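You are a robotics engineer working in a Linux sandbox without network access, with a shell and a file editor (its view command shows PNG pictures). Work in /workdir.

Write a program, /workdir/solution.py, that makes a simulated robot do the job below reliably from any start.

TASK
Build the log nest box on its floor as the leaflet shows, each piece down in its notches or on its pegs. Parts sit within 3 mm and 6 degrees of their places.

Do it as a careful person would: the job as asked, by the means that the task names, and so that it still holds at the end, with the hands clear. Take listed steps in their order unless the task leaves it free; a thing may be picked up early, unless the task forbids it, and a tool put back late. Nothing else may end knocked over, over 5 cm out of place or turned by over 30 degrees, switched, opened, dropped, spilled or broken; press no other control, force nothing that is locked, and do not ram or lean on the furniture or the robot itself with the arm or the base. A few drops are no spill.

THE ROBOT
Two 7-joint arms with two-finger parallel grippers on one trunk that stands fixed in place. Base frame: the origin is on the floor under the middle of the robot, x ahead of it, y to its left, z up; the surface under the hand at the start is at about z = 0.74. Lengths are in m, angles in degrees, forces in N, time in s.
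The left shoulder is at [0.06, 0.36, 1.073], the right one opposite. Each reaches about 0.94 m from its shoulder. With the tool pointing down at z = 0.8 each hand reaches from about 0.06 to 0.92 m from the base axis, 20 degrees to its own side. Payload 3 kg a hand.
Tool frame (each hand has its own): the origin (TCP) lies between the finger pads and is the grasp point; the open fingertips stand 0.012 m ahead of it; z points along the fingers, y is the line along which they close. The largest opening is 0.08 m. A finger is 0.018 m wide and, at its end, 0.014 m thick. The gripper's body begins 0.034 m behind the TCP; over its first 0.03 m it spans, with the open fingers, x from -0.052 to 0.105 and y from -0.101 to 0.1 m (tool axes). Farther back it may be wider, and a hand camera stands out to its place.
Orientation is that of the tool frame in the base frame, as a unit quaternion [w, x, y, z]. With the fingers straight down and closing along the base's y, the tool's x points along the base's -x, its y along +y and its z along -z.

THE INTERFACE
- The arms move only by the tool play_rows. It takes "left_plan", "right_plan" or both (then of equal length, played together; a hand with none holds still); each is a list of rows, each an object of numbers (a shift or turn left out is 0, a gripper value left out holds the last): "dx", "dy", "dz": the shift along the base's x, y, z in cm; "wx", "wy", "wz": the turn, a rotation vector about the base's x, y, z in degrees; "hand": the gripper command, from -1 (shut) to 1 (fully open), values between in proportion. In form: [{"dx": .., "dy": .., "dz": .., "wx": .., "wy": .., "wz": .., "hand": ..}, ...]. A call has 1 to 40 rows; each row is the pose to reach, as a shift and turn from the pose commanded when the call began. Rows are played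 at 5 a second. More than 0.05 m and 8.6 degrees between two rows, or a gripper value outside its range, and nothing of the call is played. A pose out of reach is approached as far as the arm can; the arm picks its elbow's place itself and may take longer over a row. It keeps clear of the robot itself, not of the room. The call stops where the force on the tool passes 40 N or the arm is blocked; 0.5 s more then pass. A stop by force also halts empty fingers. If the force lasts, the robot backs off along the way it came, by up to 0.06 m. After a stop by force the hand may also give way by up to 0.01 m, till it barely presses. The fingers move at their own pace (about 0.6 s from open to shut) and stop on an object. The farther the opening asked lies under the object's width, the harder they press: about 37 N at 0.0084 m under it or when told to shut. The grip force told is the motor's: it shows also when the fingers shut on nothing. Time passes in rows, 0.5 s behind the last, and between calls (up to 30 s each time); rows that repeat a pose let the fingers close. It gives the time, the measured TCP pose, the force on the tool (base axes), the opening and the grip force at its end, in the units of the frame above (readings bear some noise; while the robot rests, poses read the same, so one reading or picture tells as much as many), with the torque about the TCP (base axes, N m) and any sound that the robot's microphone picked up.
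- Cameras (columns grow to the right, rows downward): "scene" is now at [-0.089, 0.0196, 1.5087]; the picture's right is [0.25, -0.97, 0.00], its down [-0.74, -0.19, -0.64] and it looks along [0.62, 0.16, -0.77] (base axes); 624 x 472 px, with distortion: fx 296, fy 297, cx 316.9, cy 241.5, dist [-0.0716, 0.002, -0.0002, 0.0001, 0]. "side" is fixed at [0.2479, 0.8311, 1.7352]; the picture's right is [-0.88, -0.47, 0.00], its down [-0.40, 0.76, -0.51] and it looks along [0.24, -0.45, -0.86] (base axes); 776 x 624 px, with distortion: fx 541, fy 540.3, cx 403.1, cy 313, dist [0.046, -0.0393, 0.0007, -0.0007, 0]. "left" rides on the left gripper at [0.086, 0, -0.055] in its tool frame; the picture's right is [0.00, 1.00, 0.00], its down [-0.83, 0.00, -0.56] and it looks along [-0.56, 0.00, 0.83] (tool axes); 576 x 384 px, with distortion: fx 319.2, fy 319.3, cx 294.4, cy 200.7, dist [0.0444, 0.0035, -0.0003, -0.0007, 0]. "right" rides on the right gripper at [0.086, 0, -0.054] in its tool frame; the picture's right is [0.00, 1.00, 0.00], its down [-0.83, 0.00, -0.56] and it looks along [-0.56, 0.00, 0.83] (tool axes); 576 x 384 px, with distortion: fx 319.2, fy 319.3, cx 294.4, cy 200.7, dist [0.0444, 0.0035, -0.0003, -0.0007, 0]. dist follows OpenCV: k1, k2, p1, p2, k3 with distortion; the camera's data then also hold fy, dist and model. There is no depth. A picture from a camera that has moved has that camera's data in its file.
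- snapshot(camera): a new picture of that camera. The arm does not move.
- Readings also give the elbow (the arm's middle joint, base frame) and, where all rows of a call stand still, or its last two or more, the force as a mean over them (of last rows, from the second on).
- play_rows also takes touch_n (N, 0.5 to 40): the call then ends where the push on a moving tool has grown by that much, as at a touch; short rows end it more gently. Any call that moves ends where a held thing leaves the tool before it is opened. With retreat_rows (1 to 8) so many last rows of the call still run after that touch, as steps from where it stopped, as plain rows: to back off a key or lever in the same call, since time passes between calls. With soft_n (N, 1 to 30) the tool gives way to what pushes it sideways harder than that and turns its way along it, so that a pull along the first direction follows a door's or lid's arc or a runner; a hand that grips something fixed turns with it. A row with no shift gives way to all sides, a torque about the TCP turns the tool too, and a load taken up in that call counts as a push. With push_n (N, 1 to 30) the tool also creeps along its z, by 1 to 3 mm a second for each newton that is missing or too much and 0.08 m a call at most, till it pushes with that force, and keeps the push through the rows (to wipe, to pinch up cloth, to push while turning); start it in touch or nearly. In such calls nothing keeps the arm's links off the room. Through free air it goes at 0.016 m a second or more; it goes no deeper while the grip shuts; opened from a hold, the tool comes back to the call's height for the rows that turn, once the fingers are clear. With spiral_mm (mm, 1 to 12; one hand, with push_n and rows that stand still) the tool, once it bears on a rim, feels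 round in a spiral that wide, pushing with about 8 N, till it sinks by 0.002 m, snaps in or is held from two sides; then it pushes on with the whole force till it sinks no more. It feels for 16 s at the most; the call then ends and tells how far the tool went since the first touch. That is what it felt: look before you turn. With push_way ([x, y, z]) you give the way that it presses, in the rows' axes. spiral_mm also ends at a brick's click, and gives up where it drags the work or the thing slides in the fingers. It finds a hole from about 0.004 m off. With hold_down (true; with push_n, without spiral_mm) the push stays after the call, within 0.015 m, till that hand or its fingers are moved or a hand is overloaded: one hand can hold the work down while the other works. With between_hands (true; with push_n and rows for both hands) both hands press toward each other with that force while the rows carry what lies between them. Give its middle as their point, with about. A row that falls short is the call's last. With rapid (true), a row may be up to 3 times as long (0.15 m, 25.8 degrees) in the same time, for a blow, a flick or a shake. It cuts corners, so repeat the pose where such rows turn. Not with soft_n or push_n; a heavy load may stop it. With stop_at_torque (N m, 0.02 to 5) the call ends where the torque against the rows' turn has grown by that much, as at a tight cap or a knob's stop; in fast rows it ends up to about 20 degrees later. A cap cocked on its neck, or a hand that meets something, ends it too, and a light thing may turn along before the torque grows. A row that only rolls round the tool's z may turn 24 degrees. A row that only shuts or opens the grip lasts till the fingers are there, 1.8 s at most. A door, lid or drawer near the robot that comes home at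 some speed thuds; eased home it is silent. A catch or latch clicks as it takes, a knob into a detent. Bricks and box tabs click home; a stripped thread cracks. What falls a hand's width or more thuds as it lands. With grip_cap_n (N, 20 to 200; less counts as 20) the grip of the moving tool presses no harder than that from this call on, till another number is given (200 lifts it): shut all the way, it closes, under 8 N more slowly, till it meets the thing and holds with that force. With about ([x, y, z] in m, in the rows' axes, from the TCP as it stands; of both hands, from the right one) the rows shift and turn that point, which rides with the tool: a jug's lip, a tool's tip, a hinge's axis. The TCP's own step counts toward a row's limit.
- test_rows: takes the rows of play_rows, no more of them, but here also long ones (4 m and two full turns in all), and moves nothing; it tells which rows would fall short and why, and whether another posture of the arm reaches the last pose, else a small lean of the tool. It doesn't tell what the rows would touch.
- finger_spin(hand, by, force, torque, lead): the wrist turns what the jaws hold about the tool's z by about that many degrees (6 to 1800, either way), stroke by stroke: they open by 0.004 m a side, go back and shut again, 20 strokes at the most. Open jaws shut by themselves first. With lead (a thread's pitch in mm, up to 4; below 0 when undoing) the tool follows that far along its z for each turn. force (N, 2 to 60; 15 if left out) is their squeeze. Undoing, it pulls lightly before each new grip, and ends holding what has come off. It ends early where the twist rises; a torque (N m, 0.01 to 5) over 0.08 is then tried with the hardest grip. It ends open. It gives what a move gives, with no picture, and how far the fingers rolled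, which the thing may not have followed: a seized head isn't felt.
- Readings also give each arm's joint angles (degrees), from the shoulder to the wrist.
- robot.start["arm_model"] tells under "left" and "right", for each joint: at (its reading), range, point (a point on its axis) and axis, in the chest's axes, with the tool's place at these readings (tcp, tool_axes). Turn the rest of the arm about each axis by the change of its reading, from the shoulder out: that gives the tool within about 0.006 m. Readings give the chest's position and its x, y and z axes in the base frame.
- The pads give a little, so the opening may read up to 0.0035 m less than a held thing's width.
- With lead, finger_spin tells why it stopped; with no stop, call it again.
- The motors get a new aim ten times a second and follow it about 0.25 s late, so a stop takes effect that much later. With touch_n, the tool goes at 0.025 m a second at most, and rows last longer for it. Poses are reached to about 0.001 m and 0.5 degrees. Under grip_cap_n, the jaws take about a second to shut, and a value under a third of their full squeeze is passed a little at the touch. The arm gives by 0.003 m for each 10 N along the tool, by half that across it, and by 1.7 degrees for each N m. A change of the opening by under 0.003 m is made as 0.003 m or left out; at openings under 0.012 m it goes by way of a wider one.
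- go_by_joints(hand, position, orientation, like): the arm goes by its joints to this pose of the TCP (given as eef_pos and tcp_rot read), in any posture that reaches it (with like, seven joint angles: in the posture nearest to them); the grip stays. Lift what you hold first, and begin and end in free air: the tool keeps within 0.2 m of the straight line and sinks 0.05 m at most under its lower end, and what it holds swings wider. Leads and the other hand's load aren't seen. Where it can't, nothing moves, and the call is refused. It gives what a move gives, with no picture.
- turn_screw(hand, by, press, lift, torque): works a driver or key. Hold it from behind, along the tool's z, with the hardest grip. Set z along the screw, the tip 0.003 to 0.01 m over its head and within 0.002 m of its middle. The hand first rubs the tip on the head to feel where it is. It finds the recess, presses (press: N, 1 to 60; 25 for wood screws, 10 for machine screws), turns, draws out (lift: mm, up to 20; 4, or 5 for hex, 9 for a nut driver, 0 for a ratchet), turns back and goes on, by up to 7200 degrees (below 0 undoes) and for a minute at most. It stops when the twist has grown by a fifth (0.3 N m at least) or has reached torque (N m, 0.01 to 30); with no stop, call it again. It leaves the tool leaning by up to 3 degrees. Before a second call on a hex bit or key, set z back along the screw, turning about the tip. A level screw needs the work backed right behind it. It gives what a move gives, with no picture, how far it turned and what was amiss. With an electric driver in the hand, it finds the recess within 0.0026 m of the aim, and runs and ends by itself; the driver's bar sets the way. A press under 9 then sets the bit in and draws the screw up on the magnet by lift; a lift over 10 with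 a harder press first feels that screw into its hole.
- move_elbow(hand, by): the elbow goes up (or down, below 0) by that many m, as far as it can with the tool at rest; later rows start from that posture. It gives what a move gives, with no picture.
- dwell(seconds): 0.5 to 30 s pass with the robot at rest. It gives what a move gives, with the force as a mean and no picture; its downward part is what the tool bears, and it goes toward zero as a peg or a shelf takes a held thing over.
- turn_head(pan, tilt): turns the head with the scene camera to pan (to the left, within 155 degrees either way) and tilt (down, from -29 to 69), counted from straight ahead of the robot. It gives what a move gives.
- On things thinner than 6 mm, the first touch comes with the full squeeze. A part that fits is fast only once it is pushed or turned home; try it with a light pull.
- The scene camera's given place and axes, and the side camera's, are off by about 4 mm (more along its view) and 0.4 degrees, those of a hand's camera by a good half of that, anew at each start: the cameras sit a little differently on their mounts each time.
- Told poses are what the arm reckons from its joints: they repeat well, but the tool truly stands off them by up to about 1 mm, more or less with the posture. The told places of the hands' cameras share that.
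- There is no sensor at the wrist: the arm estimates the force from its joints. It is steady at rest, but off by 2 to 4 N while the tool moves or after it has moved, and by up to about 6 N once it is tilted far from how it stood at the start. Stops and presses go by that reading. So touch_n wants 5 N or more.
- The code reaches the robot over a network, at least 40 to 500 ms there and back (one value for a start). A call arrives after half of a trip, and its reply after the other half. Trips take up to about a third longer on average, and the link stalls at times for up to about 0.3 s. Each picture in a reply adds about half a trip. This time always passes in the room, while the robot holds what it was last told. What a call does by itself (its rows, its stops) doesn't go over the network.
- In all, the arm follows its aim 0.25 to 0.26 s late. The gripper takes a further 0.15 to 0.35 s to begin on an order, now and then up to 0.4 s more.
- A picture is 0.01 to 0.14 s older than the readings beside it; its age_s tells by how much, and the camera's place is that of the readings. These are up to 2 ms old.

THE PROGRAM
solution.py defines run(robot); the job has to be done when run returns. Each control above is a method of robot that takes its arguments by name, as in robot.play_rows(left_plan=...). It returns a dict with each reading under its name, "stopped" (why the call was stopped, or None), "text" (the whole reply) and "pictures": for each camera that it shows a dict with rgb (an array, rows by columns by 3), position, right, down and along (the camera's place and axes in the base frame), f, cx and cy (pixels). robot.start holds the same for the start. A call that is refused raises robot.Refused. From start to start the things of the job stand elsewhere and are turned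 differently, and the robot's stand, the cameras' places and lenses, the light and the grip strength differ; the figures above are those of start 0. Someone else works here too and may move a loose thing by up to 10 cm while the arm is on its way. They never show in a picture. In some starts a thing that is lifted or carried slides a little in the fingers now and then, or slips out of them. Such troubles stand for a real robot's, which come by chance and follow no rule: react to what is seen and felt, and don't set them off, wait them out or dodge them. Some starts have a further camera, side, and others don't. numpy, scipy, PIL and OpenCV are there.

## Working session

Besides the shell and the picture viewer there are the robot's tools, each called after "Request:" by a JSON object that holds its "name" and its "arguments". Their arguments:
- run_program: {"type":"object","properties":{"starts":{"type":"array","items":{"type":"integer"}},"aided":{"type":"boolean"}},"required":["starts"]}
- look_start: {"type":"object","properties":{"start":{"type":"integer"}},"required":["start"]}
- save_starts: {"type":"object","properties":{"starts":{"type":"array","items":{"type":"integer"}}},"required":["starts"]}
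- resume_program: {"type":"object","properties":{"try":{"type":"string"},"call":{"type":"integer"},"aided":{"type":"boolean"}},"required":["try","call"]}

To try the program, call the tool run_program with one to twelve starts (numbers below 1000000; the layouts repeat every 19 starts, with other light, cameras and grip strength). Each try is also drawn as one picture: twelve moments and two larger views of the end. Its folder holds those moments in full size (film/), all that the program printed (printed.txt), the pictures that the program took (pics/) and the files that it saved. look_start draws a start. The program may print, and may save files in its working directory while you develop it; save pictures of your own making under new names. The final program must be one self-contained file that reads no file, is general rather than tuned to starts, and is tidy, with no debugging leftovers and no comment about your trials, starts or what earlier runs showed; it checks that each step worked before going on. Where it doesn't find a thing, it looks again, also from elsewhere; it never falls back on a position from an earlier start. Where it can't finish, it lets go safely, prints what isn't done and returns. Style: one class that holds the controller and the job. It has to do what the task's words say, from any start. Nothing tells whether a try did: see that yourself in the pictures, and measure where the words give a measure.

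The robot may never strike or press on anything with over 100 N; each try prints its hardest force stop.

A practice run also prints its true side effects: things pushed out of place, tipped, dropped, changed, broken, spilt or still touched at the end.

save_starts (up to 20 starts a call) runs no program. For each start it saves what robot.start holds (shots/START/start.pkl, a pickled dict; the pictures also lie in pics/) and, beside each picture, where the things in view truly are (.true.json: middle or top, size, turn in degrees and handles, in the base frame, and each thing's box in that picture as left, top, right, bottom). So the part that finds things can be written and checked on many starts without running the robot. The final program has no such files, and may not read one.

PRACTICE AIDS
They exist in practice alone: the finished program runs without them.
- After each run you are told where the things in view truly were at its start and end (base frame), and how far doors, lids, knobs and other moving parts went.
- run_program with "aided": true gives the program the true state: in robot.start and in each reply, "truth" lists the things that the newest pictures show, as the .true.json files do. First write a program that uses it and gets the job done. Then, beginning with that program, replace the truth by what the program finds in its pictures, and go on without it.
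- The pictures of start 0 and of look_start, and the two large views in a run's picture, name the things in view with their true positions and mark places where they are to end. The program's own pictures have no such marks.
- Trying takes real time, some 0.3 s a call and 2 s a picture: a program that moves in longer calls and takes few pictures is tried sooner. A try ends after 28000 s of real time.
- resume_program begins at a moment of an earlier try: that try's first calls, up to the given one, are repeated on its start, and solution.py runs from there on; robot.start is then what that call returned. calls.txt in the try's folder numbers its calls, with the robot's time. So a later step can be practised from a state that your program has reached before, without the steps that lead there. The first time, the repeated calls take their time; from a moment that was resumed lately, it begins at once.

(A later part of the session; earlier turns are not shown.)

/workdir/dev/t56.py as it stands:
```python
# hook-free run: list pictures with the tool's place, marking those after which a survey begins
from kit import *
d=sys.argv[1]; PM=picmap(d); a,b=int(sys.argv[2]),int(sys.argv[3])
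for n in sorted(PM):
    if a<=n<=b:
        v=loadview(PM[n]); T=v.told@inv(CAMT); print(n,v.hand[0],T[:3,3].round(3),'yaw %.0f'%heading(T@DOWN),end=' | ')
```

View /workdir/v/a.png

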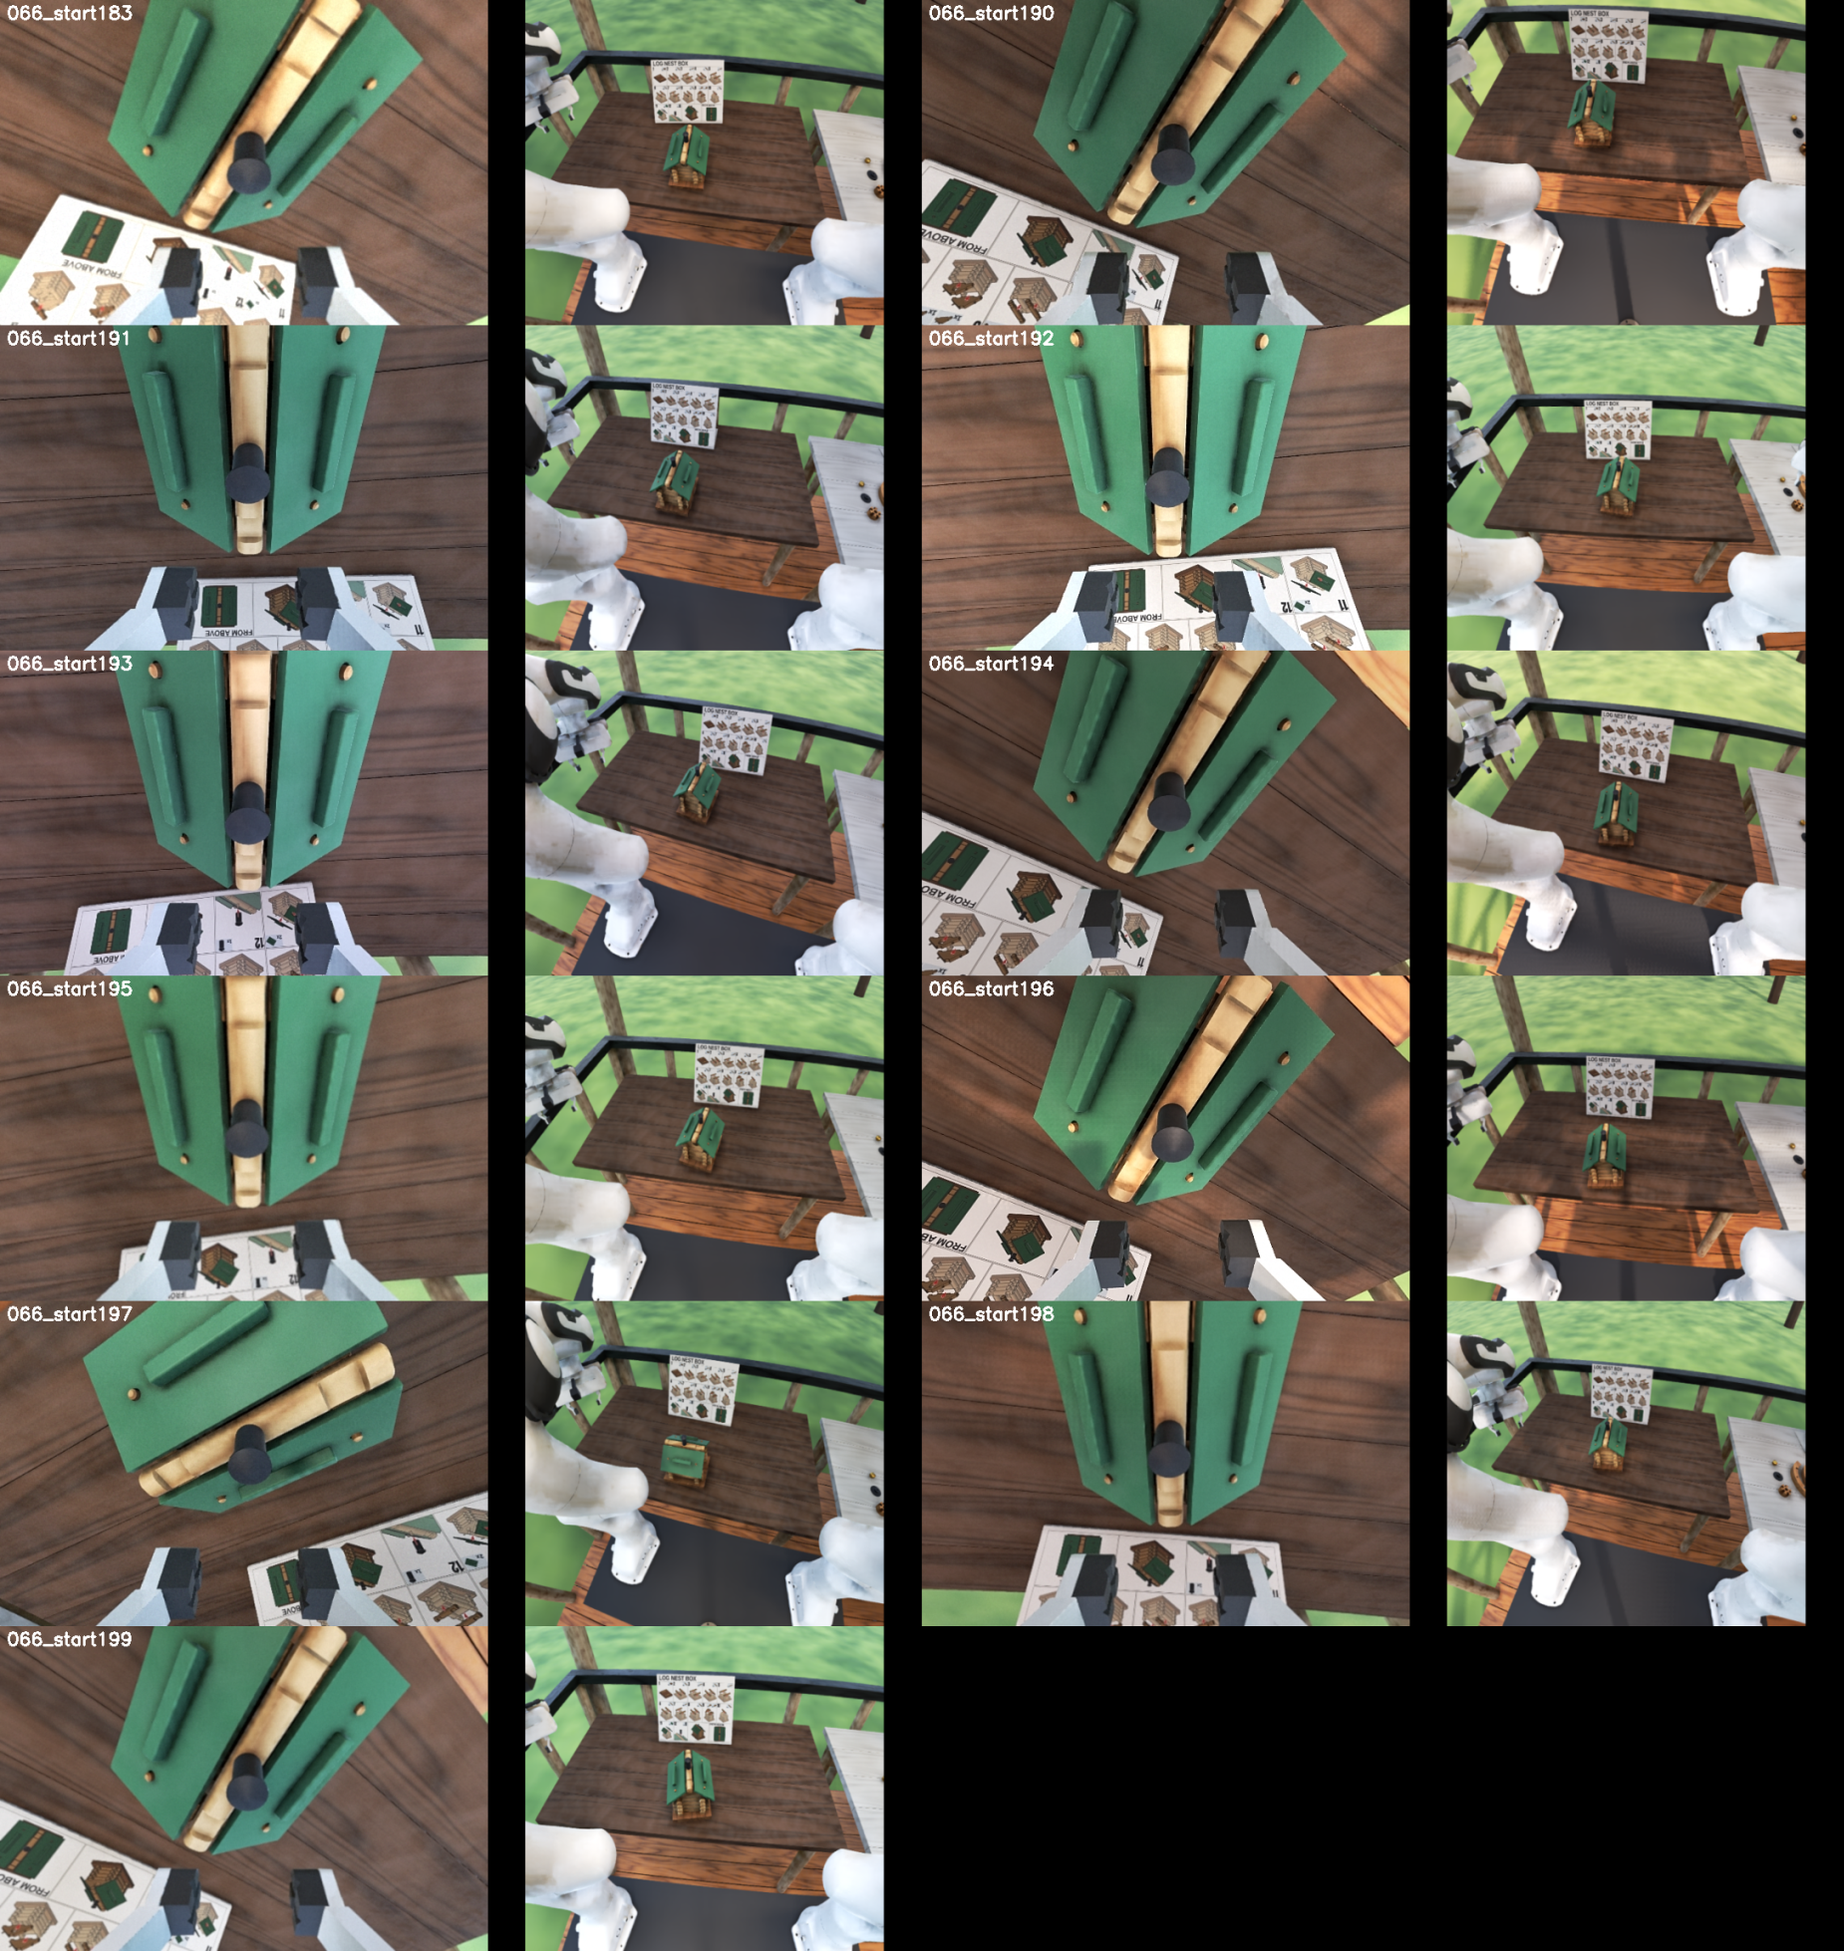

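Request:
{"name": "run_program", "arguments": {"starts": [200,201,202,203,204,205,206,207,208,4321,65432,987654]}}

```text
start 200: the program ran to its end; ended at 946 s after 417 calls; force stops 0; side effects: none; picture: runs/067_start200/film.png
truly, at the start (base frame, m): nest box floor middle [0.579, 0.116, 0.755], turned 177.0 degrees; long notched log middle [0.425, 0.164, 0.751], turned -85.0 degrees; long notched log middle [0.477, 0.32, 0.751], turned -86.0 degrees; short notched log middle [0.407, -0.132, 0.751], turned -90.0 degrees; short notched log middle [0.49, -0.13, 0.751], turned -85.0 degrees; long notched log middle [0.534, 0.323, 0.751], turned -85.0 degrees; long notched log middle [0.585, 0.335, 0.751], turned -90.0 degrees; short notched log middle [0.538, -0.069, 0.751], turned -91.0 degrees; short notched log middle [0.587, -0.099, 0.751], turned -90.0 degrees; long notched log middle [0.627, 0.372, 0.751], turned -89.0 degrees; long notched log middle [0.679, 0.364, 0.751], turned -96.0 degrees; short notched log middle [0.629, -0.129, 0.751], turned -91.0 degrees; short notched log middle [0.704, -0.152, 0.751], turned -92.0 degrees; long notched log middle [0.734, 0.304, 0.751], turned -88.0 degrees; long notched log middle [0.814, 0.353, 0.751], turned -104.0 degrees; holed gable middle [0.525, -0.361, 0.771], turned -169.0 degrees
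truly, at the end (base frame, m): nest box floor middle [0.579, 0.116, 0.755], turned 177.0 degrees; long notched log middle [0.582, 0.164, 0.771], turned -3.0 degrees; long notched log middle [0.576, 0.068, 0.771], turned -3.0 degrees; short notched log middle [0.645, 0.112, 0.782], turned -93.0 degrees; short notched log middle [0.645, 0.112, 0.804], turned -93.0 degrees; long notched log middle [0.582, 0.164, 0.793], turned -3.0 degrees; long notched log middle [0.576, 0.068, 0.815], turned 177.0 degrees; short notched log middle [0.513, 0.119, 0.782], turned -93.0 degrees; short notched log middle [0.513, 0.12, 0.827], turned -93.0 degrees; long notched log middle [0.582, 0.164, 0.838], turned -3.0 degrees; long notched log middle [0.582, 0.164, 0.815], turned -3.0 degrees; short notched log middle [0.645, 0.112, 0.827], turned -93.0 degrees; short notched log middle [0.513, 0.12, 0.804], turned -93.0 degrees; long notched log middle [0.577, 0.068, 0.793], turned -3.0 degrees; long notched log middle [0.576, 0.068, 0.838], turned 177.0 degrees; holed gable middle [0.645, 0.112, 0.869], turned -3.0 degrees
The nest box is built.

start 201: the program ran to its end; ended at 945 s after 384 calls; force stops 0; side effects: none; picture: runs/067_start201/film.png
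truly, at the start (base frame, m): nest box floor middle [0.423, 0.147, 0.755], turned 92.0 degrees; long notched log middle [0.321, 0.393, 0.751], turned -92.0 degrees; long notched log middle [0.379, 0.401, 0.751], turned -84.0 degrees; short notched log middle [0.343, -0.06, 0.751], turned -90.0 degrees; short notched log middle [0.398, -0.077, 0.751], turned -90.0 degrees; long notched log middle [0.436, 0.423, 0.751], turned -84.0 degrees; long notched log middle [0.488, 0.396, 0.751], turned -93.0 degrees; short notched log middle [0.464, -0.074, 0.751], turned -89.0 degrees; short notched log middle [0.297, -0.032, 0.751], turned -92.0 degrees; long notched log middle [0.541, 0.401, 0.751], turned -92.0 degrees; long notched log middle [0.593, 0.414, 0.751], turned -89.0 degrees; short notched log middle [0.79, -0.111, 0.751], turned 84.0 degrees; short notched log middle [0.452, -0.369, 0.751], turned 55.0 degrees; long notched log middle [0.647, 0.402, 0.751], turned -99.0 degrees; long notched log middle [0.752, 0.491, 0.751], turned 90.0 degrees; holed gable middle [0.528, -0.137, 0.771], turned -180.0 degrees
truly, at the end (base frame, m): nest box floor middle [0.424, 0.147, 0.755], turned 92.0 degrees; long notched log middle [0.472, 0.148, 0.838], turned -88.0 degrees; long notched log middle [0.376, 0.144, 0.815], turned 92.0 degrees; short notched log middle [0.426, 0.08, 0.804], turned -178.0 degrees; short notched log middle [0.426, 0.08, 0.782], turned 2.0 degrees; long notched log middle [0.472, 0.148, 0.771], turned -88.0 degrees; long notched log middle [0.376, 0.145, 0.771], turned 92.0 degrees; short notched log middle [0.422, 0.212, 0.782], turned 2.0 degrees; short notched log middle [0.422, 0.212, 0.804], turned 2.0 degrees; long notched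 log middle [0.472, 0.148, 0.793], turned 92.0 degrees; long notched log middle [0.376, 0.145, 0.793], turned -88.0 degrees; short notched log middle [0.426, 0.08, 0.827], turned 2.0 degrees; short notched log middle [0.422, 0.212, 0.827], turned 2.0 degrees; long notched log middle [0.472, 0.148, 0.815], turned 92.0 degrees; long notched log middle [0.376, 0.145, 0.838], turned 92.0 degrees; holed gable middle [0.422, 0.212, 0.869], turned -88.0 degrees
The nest box is built.

start 202: the program ran to its end; ended at 975 s after 393 calls; force stops 0; side effects: none; picture: runs/067_start202/film.png
truly, at the start (base frame, m): nest box floor middle [0.474, 0.168, 0.755], turned -179.0 degrees; long notched log middle [0.338, 0.372, 0.751], turned -91.0 degrees; long notched log middle [0.391, 0.415, 0.751], turned -94.0 degrees; short notched log middle [0.326, 0.006, 0.751], turned -92.0 degrees; short notched log middle [0.391, -0.011, 0.751], turned -94.0 degrees; long notched log middle [0.446, 0.437, 0.751], turned -90.0 degrees; long notched log middle [0.49, 0.418, 0.751], turned -90.0 degrees; short notched log middle [0.435, -0.015, 0.751], turned -90.0 degrees; short notched log middle [0.485, -0.011, 0.751], turned -95.0 degrees; long notched log middle [0.537, 0.45, 0.751], turned -85.0 degrees; long notched log middle [0.594, 0.445, 0.751], turned -88.0 degrees; short notched log middle [0.665, -0.047, 0.751], turned 60.0 degrees; short notched log middle [0.557, -0.011, 0.751], turned -85.0 degrees; long notched log middle [0.64, 0.384, 0.751], turned -88.0 degrees; long notched log middle [0.693, 0.416, 0.751], turned -94.0 degrees; holed gable middle [0.383, -0.287, 0.771], turned 46.0 degrees
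truly, at the end (base frame, m): nest box floor middle [0.474, 0.168, 0.755], turned -179.0 degrees; long notched log middle [0.473, 0.216, 0.771], turned -179.0 degrees; long notched log middle [0.475, 0.12, 0.771], turned 1.0 degrees; short notched log middle [0.54, 0.169, 0.782], turned -89.0 degrees; short notched log middle [0.54, 0.169, 0.827], turned -89.0 degrees; long notched log middle [0.475, 0.12, 0.815], turned -179.0 degrees; long notched log middle [0.474, 0.216, 0.793], turned -179.0 degrees; short notched log middle [0.408, 0.167, 0.827], turned -89.0 degrees; short notched log middle [0.408, 0.167, 0.804], turned -89.0 degrees; long notched log middle [0.475, 0.12, 0.793], turned -179.0 degrees; long notched log middle [0.474, 0.12, 0.838], turned -179.0 degrees; short notched log middle [0.54, 0.169, 0.804], turned 91.0 degrees; short notched log middle [0.408, 0.167, 0.782], turned -89.0 degrees; long notched log middle [0.473, 0.216, 0.815], turned -179.0 degrees; long notched log middle [0.473, 0.216, 0.838], turned 1.0 degrees; holed gable middle [0.408, 0.167, 0.869], turned 1.0 degrees
The nest box is built.

start 203: the program ran to its end; ended at 955 s after 416 calls; force stops 0; side effects: none; picture: runs/067_start203/film.png
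truly, at the start (base frame, m): nest box floor middle [0.622, 0.187, 0.755], turned -90.0 degrees; long notched log middle [0.442, 0.451, 0.751], turned -89.0 degrees; long notched log middle [0.498, 0.443, 0.751], turned -96.0 degrees; short notched log middle [0.441, 0.01, 0.751], turned -89.0 degrees; short notched log middle [0.487, 0.021, 0.751], turned -91.0 degrees; long notched log middle [0.547, 0.403, 0.751], turned 89.0 degrees; long notched log middle [0.585, 0.435, 0.751], turned -90.0 degrees; short notched log middle [0.535, -0.015, 0.751], turned -90.0 degrees; short notched log middle [0.456, 0.235, 0.751], turned -118.0 degrees; long notched log middle [0.639, 0.476, 0.751], turned -84.0 degrees; long notched log middle [0.694, 0.42, 0.751], turned -91.0 degrees; short notched log middle [0.608, -0.051, 0.751], turned -111.0 degrees; short notched log middle [0.678, -0.072, 0.751], turned -86.0 degrees; long notched log middle [0.742, 0.443, 0.751], turned -93.0 degrees; long notched log middle [0.838, 0.421, 0.751], turned -98.0 degrees; holed gable middle [0.732, -0.229, 0.771], turned -125.0 degrees
truly, at the end (base frame, m): nest box floor middle [0.622, 0.187, 0.755], turned -90.0 degrees; long notched log middle [0.67, 0.187, 0.771], turned -90.0 degrees; long notched log middle [0.67, 0.187, 0.793], turned 91.0 degrees; short notched log middle [0.622, 0.253, 0.827], turned 0.0 degrees; short notched log middle [0.623, 0.121, 0.827], turned 0.0 degrees; long notched log middle [0.671, 0.187, 0.838], turned 90.0 degrees; long notched log middle [0.575, 0.187, 0.838], turned 90.0 degrees; short notched log middle [0.622, 0.253, 0.804], turned 0.0 degrees; short notched log middle [0.623, 0.121, 0.782], turned -180.0 degrees; long notched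 log middle [0.574, 0.187, 0.771], turned 90.0 degrees; long notched log middle [0.574, 0.187, 0.793], turned -89.0 degrees; short notched log middle [0.622, 0.253, 0.782], turned 0.0 degrees; short notched log middle [0.623, 0.121, 0.804], turned 1.0 degrees; long notched log middle [0.67, 0.188, 0.815], turned 90.0 degrees; long notched log middle [0.574, 0.187, 0.815], turned -90.0 degrees; holed gable middle [0.623, 0.253, 0.869], turned -90.0 degrees
The nest box is built.

start 204: the program ran to its end; ended at 838 s after 378 calls; force stops 0; side effects: none; picture: runs/067_start204/film.png
truly, at the start (base frame, m): nest box floor middle [0.352, 0.156, 0.755], turned 77.0 degrees; long notched log middle [0.277, 0.41, 0.751], turned -97.0 degrees; long notched log middle [0.335, 0.387, 0.751], turned -85.0 degrees; short notched log middle [0.281, -0.104, 0.751], turned 79.0 degrees; short notched log middle [0.335, -0.065, 0.751], turned -90.0 degrees; long notched log middle [0.385, 0.385, 0.751], turned -90.0 degrees; long notched log middle [0.435, 0.385, 0.751], turned -90.0 degrees; short notched log middle [0.382, -0.061, 0.751], turned -88.0 degrees; short notched log middle [0.446, -0.092, 0.751], turned -89.0 degrees; long notched log middle [0.479, 0.394, 0.751], turned -91.0 degrees; long notched log middle [0.533, 0.375, 0.751], turned -87.0 degrees; short notched log middle [0.485, -0.065, 0.751], turned -90.0 degrees; short notched log middle [0.531, -0.074, 0.751], turned -93.0 degrees; long notched log middle [0.578, 0.42, 0.751], turned -92.0 degrees; long notched log middle [0.763, 0.439, 0.751], turned -37.0 degrees; holed gable middle [0.573, -0.227, 0.771], turned -100.0 degrees
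truly, at the end (base frame, m): nest box floor middle [0.352, 0.156, 0.755], turned 77.0 degrees; long notched log middle [0.399, 0.145, 0.771], turned -103.0 degrees; long notched log middle [0.305, 0.166, 0.771], turned -103.0 degrees; short notched log middle [0.338, 0.091, 0.782], turned 167.0 degrees; short notched log middle [0.338, 0.092, 0.804], turned -13.0 degrees; long notched log middle [0.399, 0.146, 0.793], turned -102.0 degrees; long notched log middle [0.399, 0.146, 0.838], turned -102.0 degrees; short notched log middle [0.366, 0.22, 0.782], turned -13.0 degrees; short notched log middle [0.366, 0.221, 0.827], turned -13.0 degrees; long notched log middle [0.305, 0.167, 0.815], turned -102.0 degrees; long notched log middle [0.399, 0.146, 0.815], turned 78.0 degrees; short notched log middle [0.338, 0.092, 0.827], turned -13.0 degrees; short notched log middle [0.366, 0.221, 0.804], turned 167.0 degrees; long notched log middle [0.305, 0.167, 0.793], turned -102.0 degrees; long notched log middle [0.305, 0.167, 0.838], turned -102.0 degrees; holed gable middle [0.366, 0.221, 0.869], turned -102.0 degrees
The nest box is built.

start 205: the program ran to its end; ended at 945 s after 439 calls; force stops 0; side effects: none; picture: runs/067_start205/film.png
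truly, at the start (base frame, m): nest box floor middle [0.506, 0.141, 0.755], turned 162.0 degrees; long notched log middle [0.373, 0.386, 0.751], turned -91.0 degrees; long notched log middle [0.428, 0.386, 0.751], turned -93.0 degrees; short notched log middle [0.381, -0.075, 0.751], turned -85.0 degrees; short notched log middle [0.438, -0.075, 0.751], turned -88.0 degrees; long notched log middle [0.482, 0.366, 0.751], turned -87.0 degrees; long notched log middle [0.542, 0.388, 0.751], turned -91.0 degrees; short notched log middle [0.485, -0.065, 0.751], turned -90.0 degrees; short notched log middle [0.549, -0.077, 0.751], turned -90.0 degrees; long notched log middle [0.589, 0.41, 0.751], turned -90.0 degrees; long notched log middle [0.633, 0.397, 0.751], turned -89.0 degrees; short notched log middle [0.66, -0.32, 0.751], turned 76.0 degrees; short notched log middle [0.624, -0.074, 0.751], turned -112.0 degrees; long notched log middle [0.677, 0.365, 0.751], turned -87.0 degrees; long notched log middle [0.844, 0.346, 0.751], turned -165.0 degrees; holed gable middle [0.458, -0.223, 0.771], turned -108.0 degrees
truly, at the end (base frame, m): nest box floor middle [0.506, 0.141, 0.755], turned 162.0 degrees; long notched log middle [0.491, 0.096, 0.793], turned -18.0 degrees; long notched log middle [0.491, 0.096, 0.771], turned -18.0 degrees; short notched log middle [0.443, 0.162, 0.782], turned -108.0 degrees; short notched log middle [0.443, 0.162, 0.827], turned -108.0 degrees; long notched log middle [0.521, 0.187, 0.771], turned 162.0 degrees; long notched log middle [0.521, 0.187, 0.793], turned 162.0 degrees; short notched log middle [0.569, 0.121, 0.827], turned -108.0 degrees; short notched log middle [0.569, 0.12, 0.804], turned -108.0 degrees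; long notched log middle [0.521, 0.187, 0.838], turned 162.0 degrees; long notched log middle [0.491, 0.095, 0.815], turned 162.0 degrees; short notched log middle [0.444, 0.162, 0.804], turned 72.0 degrees; short notched log middle [0.569, 0.12, 0.782], turned -108.0 degrees; long notched log middle [0.521, 0.187, 0.815], turned 162.0 degrees; long notched log middle [0.491, 0.096, 0.838], turned 162.0 degrees; holed gable middle [0.443, 0.162, 0.869], turned -18.0 degrees
Piece 3: the short log does not sit in the fingers as it should.
Piece 3: the short log does not lie as expected.
The nest box is built.

start 206: the program ran to its end; ended at 785 s after 372 calls; force stops 0; side effects: none; picture: runs/067_start206/film.png
truly, at the start (base frame, m): nest box floor middle [0.517, 0.168, 0.755], turned 174.0 degrees; long notched log middle [0.375, 0.504, 0.751], turned -93.0 degrees; long notched log middle [0.424, 0.385, 0.751], turned -89.0 degrees; short notched log middle [0.365, -0.042, 0.751], turned -91.0 degrees; short notched log middle [0.474, -0.055, 0.751], turned 103.0 degrees; long notched log middle [0.469, 0.394, 0.751], turned -93.0 degrees; long notched log middle [0.524, 0.422, 0.751], turned -88.0 degrees; short notched log middle [0.577, -0.36, 0.751], turned 80.0 degrees; short notched log middle [0.545, -0.061, 0.751], turned -88.0 degrees; long notched log middle [0.576, 0.426, 0.751], turned -84.0 degrees; long notched log middle [0.634, 0.401, 0.751], turned -95.0 degrees; short notched log middle [0.591, -0.037, 0.751], turned -92.0 degrees; short notched log middle [0.527, -0.168, 0.751], turned 177.0 degrees; long notched log middle [0.687, 0.39, 0.751], turned -93.0 degrees; long notched log middle [0.751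, 0.357, 0.751], turned -85.0 degrees; holed gable middle [0.707, -0.109, 0.771], turned -67.0 degrees
truly, at the end (base frame, m): nest box floor middle [0.517, 0.168, 0.755], turned 174.0 degrees; long notched log middle [0.522, 0.216, 0.771], turned -5.0 degrees; long notched log middle [0.513, 0.121, 0.838], turned -6.0 degrees; short notched log middle [0.452, 0.174, 0.782], turned -96.0 degrees; short notched log middle [0.584, 0.162, 0.782], turned 84.0 degrees; long notched log middle [0.523, 0.217, 0.838], turned -6.0 degrees; long notched log middle [0.513, 0.121, 0.771], turned 175.0 degrees; short notched log middle [0.452, 0.175, 0.827], turned 84.0 degrees; short notched log middle [0.452, 0.175, 0.804], turned -96.0 degrees; long notched log middle [0.522, 0.216, 0.793], turned -5.0 degrees; long notched log middle [0.513, 0.121, 0.793], turned 175.0 degrees; short notched log middle [0.584, 0.163, 0.827], turned -96.0 degrees; short notched log middle [0.583, 0.162, 0.804], turned -95.0 degrees; long notched log middle [0.522, 0.216, 0.815], turned 174.0 degrees; long notched log middle [0.513, 0.121, 0.815], turned -6.0 degrees; holed gable middle [0.584, 0.162, 0.869], turned -6.0 degrees
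The nest box is built.

start 207: the program ran to its end; ended at 1028 s after 427 calls; force stops 0; side effects: none; picture: runs/067_start207/film.png
truly, at the start (base frame, m): nest box floor middle [0.571, 0.121, 0.755], turned -173.0 degrees; long notched log middle [0.417, 0.342, 0.751], turned -100.0 degrees; long notched log middle [0.478, 0.346, 0.751], turned -93.0 degrees; short notched log middle [0.434, -0.119, 0.751], turned -89.0 degrees; short notched log middle [0.485, -0.115, 0.751], turned -90.0 degrees; long notched log middle [0.531, 0.361, 0.751], turned 83.0 degrees; long notched log middle [0.585, 0.335, 0.751], turned -90.0 degrees; short notched log middle [0.501, -0.357, 0.751], turned -14.0 degrees; short notched log middle [0.621, -0.1, 0.751], turned -91.0 degrees; long notched log middle [0.647, 0.33, 0.751], turned -93.0 degrees; long notched log middle [0.694, 0.491, 0.751], turned 9.0 degrees; short notched log middle [0.555, -0.131, 0.751], turned 78.0 degrees; short notched log middle [0.686, -0.133, 0.751], turned -91.0 degrees; long notched log middle [0.754, 0.353, 0.751], turned -72.0 degrees; long notched log middle [0.834, 0.39, 0.751], turned -82.0 degrees; holed gable middle [0.499, -0.245, 0.771], turned -88.0 degrees
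truly, at the end (base frame, m): nest box floor middle [0.571, 0.121, 0.755], turned -173.0 degrees; long notched log middle [0.576, 0.073, 0.815], turned -173.0 degrees; long notched log middle [0.565, 0.168, 0.815], turned 7.0 degrees; short notched log middle [0.505, 0.113, 0.827], turned -83.0 degrees; short notched log middle [0.636, 0.129, 0.804], turned -83.0 degrees; long notched log middle [0.576, 0.073, 0.838], turned 7.0 degrees; long notched log middle [0.577, 0.073, 0.771], turned -173.0 degrees; short notched log middle [0.636, 0.128, 0.827], turned -83.0 degrees; short notched log middle [0.505, 0.113, 0.782], turned -83.0 degrees; long notched log middle [0.565, 0.169, 0.771], turned -173.0 degrees; long notched log middle [0.576, 0.073, 0.793], turned 7.0 degrees; short notched log middle [0.636, 0.129, 0.782], turned 97.0 degrees; short notched log middle [0.505, 0.112, 0.804], turned -83.0 degrees; long notched log middle [0.565, 0.168, 0.793], turned 7.0 degrees; long notched log middle [0.565, 0.168, 0.838], turned 7.0 degrees; holed gable middle [0.636, 0.128, 0.869], turned 6.0 degrees
Piece 19: no clear way for the right hand.
The nest box is built.

start 208: the program ran to its end; ended at 1073 s after 519 calls; force stops 0; side effects: none; picture: runs/067_start208/film.png
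truly, at the start (base frame, m): nest box floor middle [0.568, 0.19, 0.755], turned 168.0 degrees; long notched log middle [0.435, 0.414, 0.751], turned -95.0 degrees; long notched log middle [0.494, 0.45, 0.751], turned -89.0 degrees; short notched log middle [0.438, -0.011, 0.751], turned -86.0 degrees; short notched log middle [0.512, -0.016, 0.751], turned -89.0 degrees; long notched log middle [0.543, 0.416, 0.751], turned -93.0 degrees; long notched log middle [0.592, 0.416, 0.751], turned -90.0 degrees; short notched log middle [0.589, -0.279, 0.751], turned 0.0 degrees; short notched log middle [0.809, -0.061, 0.751], turned -87.0 degrees; long notched log middle [0.64, 0.422, 0.751], turned -86.0 degrees; long notched log middle [0.69, 0.427, 0.751], turned -93.0 degrees; short notched log middle [0.629, -0.1, 0.751], turned 86.0 degrees; short notched log middle [0.702, -0.03, 0.751], turned -83.0 degrees; long notched log middle [0.74, 0.435, 0.751], turned -90.0 degrees; long notched log middle [0.871, 0.445, 0.751], turned 94.0 degrees; holed gable middle [0.523, -0.167, 0.771], turned 128.0 degrees
truly, at the end (base frame, m): nest box floor middle [0.568, 0.19, 0.755], turned 168.0 degrees; long notched log middle [0.578, 0.237, 0.771], turned 168.0 degrees; long notched log middle [0.578, 0.237, 0.816], turned 168.0 degrees; short notched log middle [0.504, 0.204, 0.782], turned -102.0 degrees; short notched log middle [0.633, 0.177, 0.782], turned -102.0 degrees; long notched log middle [0.559, 0.143, 0.793], turned -12.0 degrees; long notched log middle [0.559, 0.143, 0.771], turned 168.0 degrees; short notched log middle [0.504, 0.204, 0.804], turned 78.0 degrees; short notched log middle [0.809, -0.061, 0.751], turned -87.0 degrees; long notched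 log middle [0.579, 0.237, 0.793], turned -12.0 degrees; long notched log middle [0.559, 0.143, 0.816], turned 168.0 degrees; short notched log middle [0.633, 0.176, 0.827], turned 78.0 degrees; short notched log middle [0.634, 0.177, 0.804], turned -102.0 degrees; long notched log middle [0.74, 0.435, 0.751], turned -90.0 degrees; long notched log middle [0.871, 0.445, 0.751], turned 94.0 degrees; holed gable middle [0.523, -0.167, 0.771], turned 128.0 degrees
Not built in: short log, long log, long log, gable, gable, ridge, roof, roof, chimney.

start 4321: the program ran to its end; ended at 1020 s after 481 calls; force stops 0; side effects: none; picture: runs/067_start4321/film.png
truly, at the start (base frame, m): nest box floor middle [0.597, 0.28, 0.755], turned -174.0 degrees; long notched log middle [0.425, 0.55, 0.751], turned -81.0 degrees; long notched log middle [0.497, 0.534, 0.751], turned -90.0 degrees; short notched log middle [0.425, 0.168, 0.751], turned 79.0 degrees; short notched log middle [0.531, 0.073, 0.751], turned -77.0 degrees; long notched log middle [0.535, 0.535, 0.751], turned -90.0 degrees; long notched log middle [0.629, 0.495, 0.751], turned -88.0 degrees; short notched log middle [0.715, -0.157, 0.751], turned -29.0 degrees; short notched log middle [0.592, 0.076, 0.751], turned -90.0 degrees; long notched log middle [0.754, 0.706, 0.751], turned 84.0 degrees; long notched log middle [0.696, 0.55, 0.751], turned -85.0 degrees; short notched log middle [0.637, 0.066, 0.751], turned -88.0 degrees; short notched log middle [0.707, 0.088, 0.751], turned -83.0 degrees; long notched log middle [0.606, 0.705, 0.751], turned -9.0 degrees; long notched log middle [0.877, 0.628, 0.751], turned 98.0 degrees; holed gable middle [0.531, -0.073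, 0.771], turned -61.0 degrees
truly, at the end (base frame, m): nest box floor middle [0.597, 0.28, 0.755], turned -174.0 degrees; long notched log middle [0.592, 0.328, 0.793], turned -174.0 degrees; long notched log middle [0.592, 0.328, 0.815], turned -174.0 degrees; short notched log middle [0.532, 0.273, 0.782], turned 96.0 degrees; short notched log middle [0.663, 0.287, 0.782], turned -84.0 degrees; long notched log middle [0.602, 0.233, 0.838], turned -174.0 degrees; long notched log middle [0.602, 0.232, 0.771], turned -174.0 degrees; short notched log middle [0.531, 0.274, 0.827], turned 96.0 degrees; short notched log middle [0.531, 0.274, 0.804], turned -84.0 degrees; long notched log middle [0.602, 0.233, 0.815], turned 6.0 degrees; long notched log middle [0.602, 0.233, 0.793], turned -174.0 degrees; short notched log middle [0.663, 0.287, 0.804], turned -84.0 degrees; short notched log middle [0.663, 0.287, 0.827], turned -84.0 degrees; long notched log middle [0.592, 0.328, 0.771], turned 6.0 degrees; long notched log middle [0.592, 0.328, 0.838], turned 6.0 degrees; holed gable middle [0.662, 0.287, 0.869], turned -174.0 degrees
Piece 4: the left fingers did not close on their part.
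Piece 11: the short log left the fingers.
The nest box is built.

start 65432: the program ran to its end; ended at 806 s after 378 calls; force stops 0; side effects: none; picture: runs/067_start65432/film.png
truly, at the start (base frame, m): nest box floor middle [0.506, 0.141, 0.755], turned 162.0 degrees; long notched log middle [0.373, 0.386, 0.751], turned -91.0 degrees; long notched log middle [0.428, 0.386, 0.751], turned -93.0 degrees; short notched log middle [0.381, -0.075, 0.751], turned -85.0 degrees; short notched log middle [0.438, -0.075, 0.751], turned -88.0 degrees; long notched log middle [0.482, 0.366, 0.751], turned -87.0 degrees; long notched log middle [0.542, 0.388, 0.751], turned -91.0 degrees; short notched log middle [0.485, -0.065, 0.751], turned -90.0 degrees; short notched log middle [0.549, -0.077, 0.751], turned -90.0 degrees; long notched log middle [0.589, 0.41, 0.751], turned -90.0 degrees; long notched log middle [0.633, 0.398, 0.751], turned -89.0 degrees; short notched log middle [0.661, -0.32, 0.751], turned 76.0 degrees; short notched log middle [0.624, -0.074, 0.751], turned -112.0 degrees; long notched log middle [0.677, 0.365, 0.751], turned -87.0 degrees; long notched log middle [0.844, 0.347, 0.751], turned -165.0 degrees; holed gable middle [0.458, -0.222, 0.771], turned -108.0 degrees
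truly, at the end (base frame, m): nest box floor middle [0.506, 0.141, 0.755], turned 162.0 degrees; long notched log middle [0.492, 0.096, 0.793], turned -18.0 degrees; long notched log middle [0.491, 0.096, 0.771], turned -18.0 degrees; short notched log middle [0.569, 0.121, 0.804], turned -108.0 degrees; short notched log middle [0.443, 0.161, 0.827], turned -108.0 degrees; long notched log middle [0.521, 0.187, 0.771], turned 162.0 degrees; long notched log middle [0.521, 0.187, 0.793], turned 162.0 degrees; short notched log middle [0.569, 0.12, 0.827], turned -108.0 degrees; short notched log middle [0.569, 0.121, 0.782], turned -108.0 degrees; long notched log middle [0.521, 0.186, 0.838], turned 162.0 degrees; long notched log middle [0.491, 0.095, 0.815], turned 162.0 degrees; short notched log middle [0.444, 0.162, 0.804], turned 72.0 degrees; short notched log middle [0.443, 0.161, 0.782], turned -108.0 degrees; long notched log middle [0.521, 0.187, 0.815], turned 162.0 degrees; long notched log middle [0.491, 0.095, 0.838], turned 162.0 degrees; holed gable middle [0.443, 0.161, 0.869], turned -18.0 degrees
The nest box is built.

start 987654: the program ran to its end; ended at 949 s after 384 calls; force stops 0; side effects: none; picture: runs/067_start987654/film.png
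truly, at the start (base frame, m): nest box floor middle [0.506, 0.141, 0.755], turned 162.0 degrees; long notched log middle [0.373, 0.386, 0.751], turned -91.0 degrees; long notched log middle [0.428, 0.386, 0.751], turned -93.0 degrees; short notched log middle [0.381, -0.075, 0.751], turned -85.0 degrees; short notched log middle [0.438, -0.075, 0.751], turned -88.0 degrees; long notched log middle [0.482, 0.366, 0.751], turned -87.0 degrees; long notched log middle [0.542, 0.388, 0.751], turned -91.0 degrees; short notched log middle [0.485, -0.065, 0.751], turned -90.0 degrees; short notched log middle [0.549, -0.077, 0.751], turned -90.0 degrees; long notched log middle [0.589, 0.41, 0.751], turned -90.0 degrees; long notched log middle [0.633, 0.398, 0.751], turned -89.0 degrees; short notched log middle [0.661, -0.32, 0.751], turned 76.0 degrees; short notched log middle [0.624, -0.074, 0.751], turned -112.0 degrees; long notched log middle [0.677, 0.365, 0.751], turned -87.0 degrees; long notched log middle [0.844, 0.347, 0.751], turned -165.0 degrees; holed gable middle [0.458, -0.222, 0.771], turned -108.0 degrees
truly, at the end (base frame, m): nest box floor middle [0.506, 0.142, 0.755], turned 162.0 degrees; long notched log middle [0.492, 0.096, 0.793], turned -18.0 degrees; long notched log middle [0.491, 0.096, 0.771], turned -18.0 degrees; short notched log middle [0.57, 0.121, 0.804], turned -108.0 degrees; short notched log middle [0.444, 0.162, 0.827], turned -108.0 degrees; long notched log middle [0.521, 0.187, 0.771], turned 162.0 degrees; long notched log middle [0.522, 0.188, 0.793], turned 162.0 degrees; short notched log middle [0.57, 0.121, 0.827], turned -108.0 degrees; short notched log middle [0.569, 0.121, 0.782], turned -108.0 degrees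; long notched log middle [0.522, 0.187, 0.838], turned 162.0 degrees; long notched log middle [0.492, 0.096, 0.815], turned 162.0 degrees; short notched log middle [0.444, 0.162, 0.804], turned 72.0 degrees; short notched log middle [0.444, 0.162, 0.782], turned -108.0 degrees; long notched log middle [0.522, 0.187, 0.815], turned 162.0 degrees; long notched log middle [0.492, 0.096, 0.838], turned 162.0 degrees; holed gable middle [0.444, 0.162, 0.869], turned -18.0 degrees
The nest box is built.
```

View /workdir/runs/067_start208/film.png

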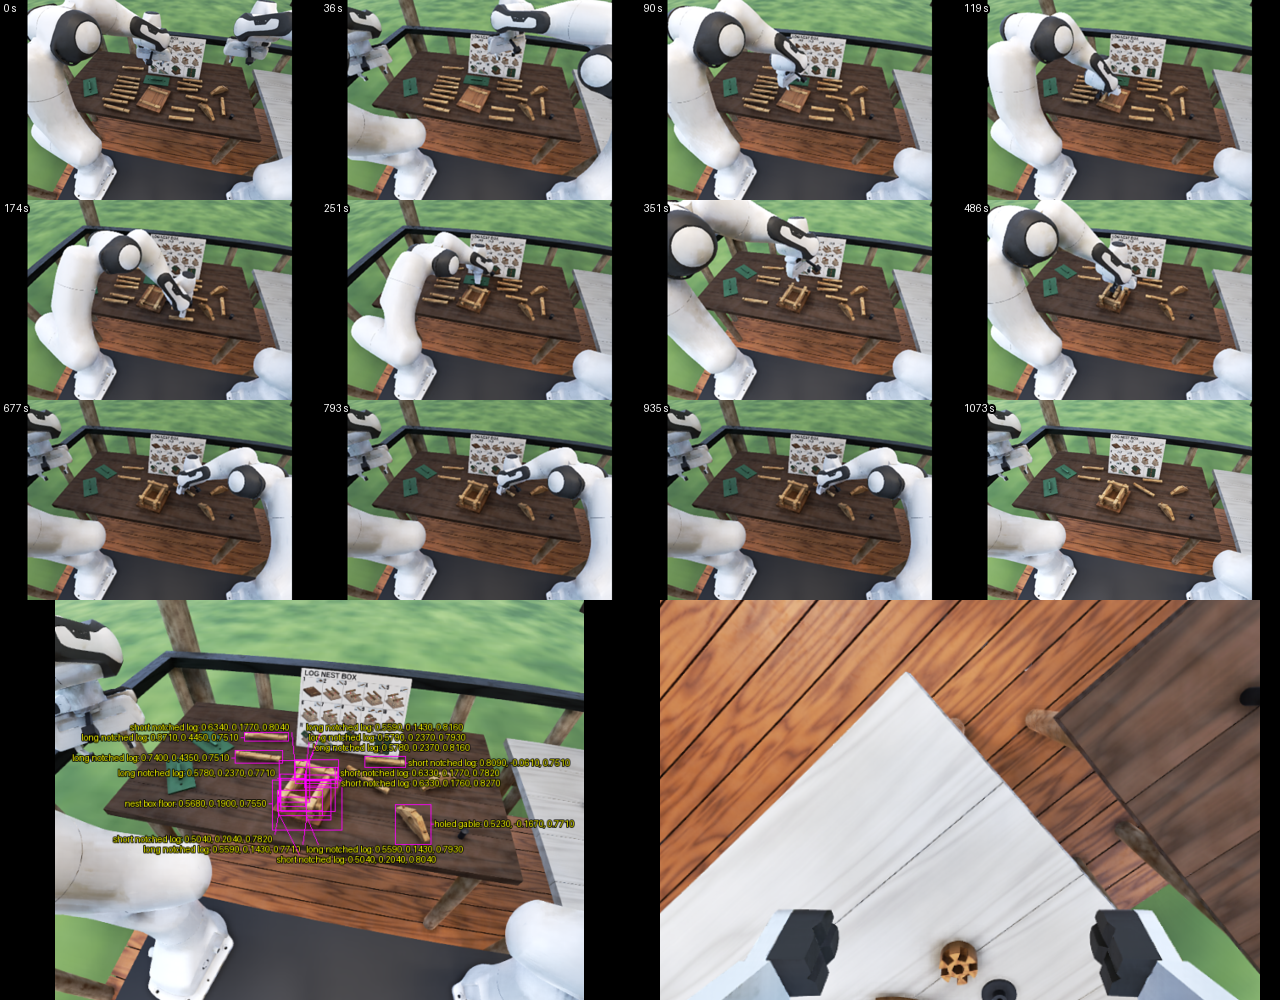

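```bash
cd /workdir && python dev/t56.py runs/067_start208 195 520 | tr '|' '\n' | head -75 | paste -sd'|'; python dev/t56.py runs/067_start207 345 400
```

```text
196 l [0.562 0.24  0.89 ] yaw -12 | 198 l [0.56  0.24  0.843] yaw -12 | 202 l [0.56 0.24 0.91] yaw -12 | 205 l [0.69  0.41  0.845] yaw 87 | 211 l [0.542 0.146 0.89 ] yaw -11 | 213 l [0.541 0.146 0.843] yaw -12 | 217 l [0.541 0.148 0.909] yaw -12 | 219 l [0.58  0.268 1.026] yaw -99 | 221 l [0.531 0.12  1.027] yaw 62 | 224 l [ 0.631 -0.087  0.845] yaw -94 | 230 l [0.635 0.19  0.901] yaw -102 | 232 l [0.635 0.188 0.852] yaw -101 | 236 l [0.636 0.19  0.921] yaw -101 | 241 r [ 0.756 -0.074  0.846] yaw 85 | 247 r [ 0.682 -0.031  0.826] yaw 60 | 252 r [ 0.682 -0.029  0.844] yaw 60 | 255 r [ 0.688 -0.019  0.846] yaw 60 | 261 r [ 0.689 -0.02   0.825] yaw 60 | 266 r [ 0.688 -0.02   0.845] yaw 60 | 269 r [ 0.689 -0.02   0.846] yaw 60 | 275 r [ 0.689 -0.02   0.826] yaw 60 | 280 r [ 0.688 -0.02   0.845] yaw 59 | 283 r [ 0.689 -0.02   0.846] yaw 59 | 289 r [ 0.688 -0.02   0.826] yaw 60 | 294 r [ 0.687 -0.02   0.844] yaw 60 | 297 r [ 0.689 -0.021  0.845] yaw 60 | 303 r [ 0.688 -0.02   0.826] yaw 60 | 308 r [ 0.688 -0.02   0.846] yaw 59 | 311 r [ 0.689 -0.02   0.845] yaw 59 | 317 r [ 0.688 -0.02   0.826] yaw 60 | 322 r [ 0.688 -0.019  0.846] yaw 59 | 325 r [ 0.69  -0.02   0.846] yaw 59 | 331 r [ 0.689 -0.02   0.825] yaw 60 | 336 r [ 0.688 -0.021  0.846] yaw 60 | 339 r [ 0.69  -0.02   0.846] yaw 60 | 345 r [ 0.688 -0.02   0.826] yaw 60 | 350 r [ 0.688 -0.02   0.845] yaw 59 | 353 r [ 0.688 -0.019  0.846] yaw 60 | 359 r [ 0.688 -0.02   0.825] yaw 60 | 364 r [ 0.687 -0.021  0.846] yaw 59 | 367 r [ 0.689 -0.021  0.845] yaw 59 | 373 r [ 0.689 -0.02   0.826] yaw 60 | 378 r [ 0.688 -0.021  0.846] yaw 59 | 381 r [ 0.689 -0.02   0.846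] yaw 59 | 387 r [ 0.688 -0.02   0.826] yaw 60 | 392 r [ 0.688 -0.019  0.845] yaw 59 | 395 r [ 0.69  -0.02   0.846] yaw 59 | 401 r [ 0.688 -0.021  0.826] yaw 60 | 406 r [ 0.687 -0.02   0.845] yaw 59 | 409 r [ 0.689 -0.021  0.846] yaw 59 | 415 r [ 0.689 -0.021  0.825] yaw 60 | 420 r [ 0.688 -0.02   0.846] yaw 60 | 423 r [ 0.688 -0.02   0.846] yaw 60 | 429 r [ 0.689 -0.02   0.826] yaw 60 | 434 r [ 0.688 -0.02   0.846] yaw 60 | 437 r [ 0.689 -0.02   0.845] yaw 60 | 443 r [ 0.688 -0.02   0.826] yaw 60 | 448 r [ 0.689 -0.018  0.846] yaw 59 | 451 r [ 0.689 -0.02   0.846] yaw 59 | 457 r [ 0.689 -0.02   0.825] yaw 60 | 462 r [ 0.688 -0.021  0.845] yaw 60 | 465 r [ 0.69  -0.021  0.845] yaw 60 | 471 r [ 0.688 -0.02   0.825] yaw 60 | 476 r [ 0.687 -0.021  0.845] yaw 59 | 479 r [ 0.688 -0.019  0.846] yaw 59 | 485 r [ 0.688 -0.02   0.825] yaw 60 | 490 r [ 0.687 -0.019  0.846] yaw 59 | 493 r [ 0.688 -0.02   0.846] yaw 60 | 499 r [ 0.688 -0.02   0.825] yaw 60 | 504 r [ 0.687 -0.019  0.845] yaw 59 | 507 r [ 0.688 -0.02   0.846] yaw 59 | 513 r [ 0.689 -0.02   0.826] yaw 60 | 518 r [ 0.688 -0.02   0.845] yaw 59 | 
346 l [ 0.584 -0.001  0.955] yaw 6 | 351 r [ 0.782 -0.039  0.846] yaw 87 | 358 r [ 0.648 -0.116  0.832] yaw 30 | 363 r [ 0.617 -0.133  0.845] yaw 30 | 367 l [0.343 0.614 1.08 ] yaw 42 | 369 l [0.44  0.359 1.08 ] yaw -0 | 371 l [0.338 0.071 1.08 ] yaw -46 | 373 l [ 0.615 -0.016  1.08 ] yaw -34 | 375 l [0.716 0.22  1.08 ] yaw -12 | 377 l [0.72  0.475 1.08 ] yaw 10 | 379 l [0.628 0.714 1.08 ] yaw 32 | 382 r [ 0.343 -0.616  1.08 ] yaw -42 | 384 r [ 0.441 -0.361  1.081] yaw 0 | 386 r [ 0.338 -0.073  1.081] yaw 46 | 388 r [0.617 0.013 1.08 ] yaw 34 | 390 r [ 0.716 -0.222  1.081] yaw 12 | 392 r [ 0.721 -0.478  1.08 ] yaw -10 | 394 r [ 0.629 -0.716  1.08 ] yaw -32 | 398 l [ 0.673 -0.102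  0.85 ] yaw 30 | 
```

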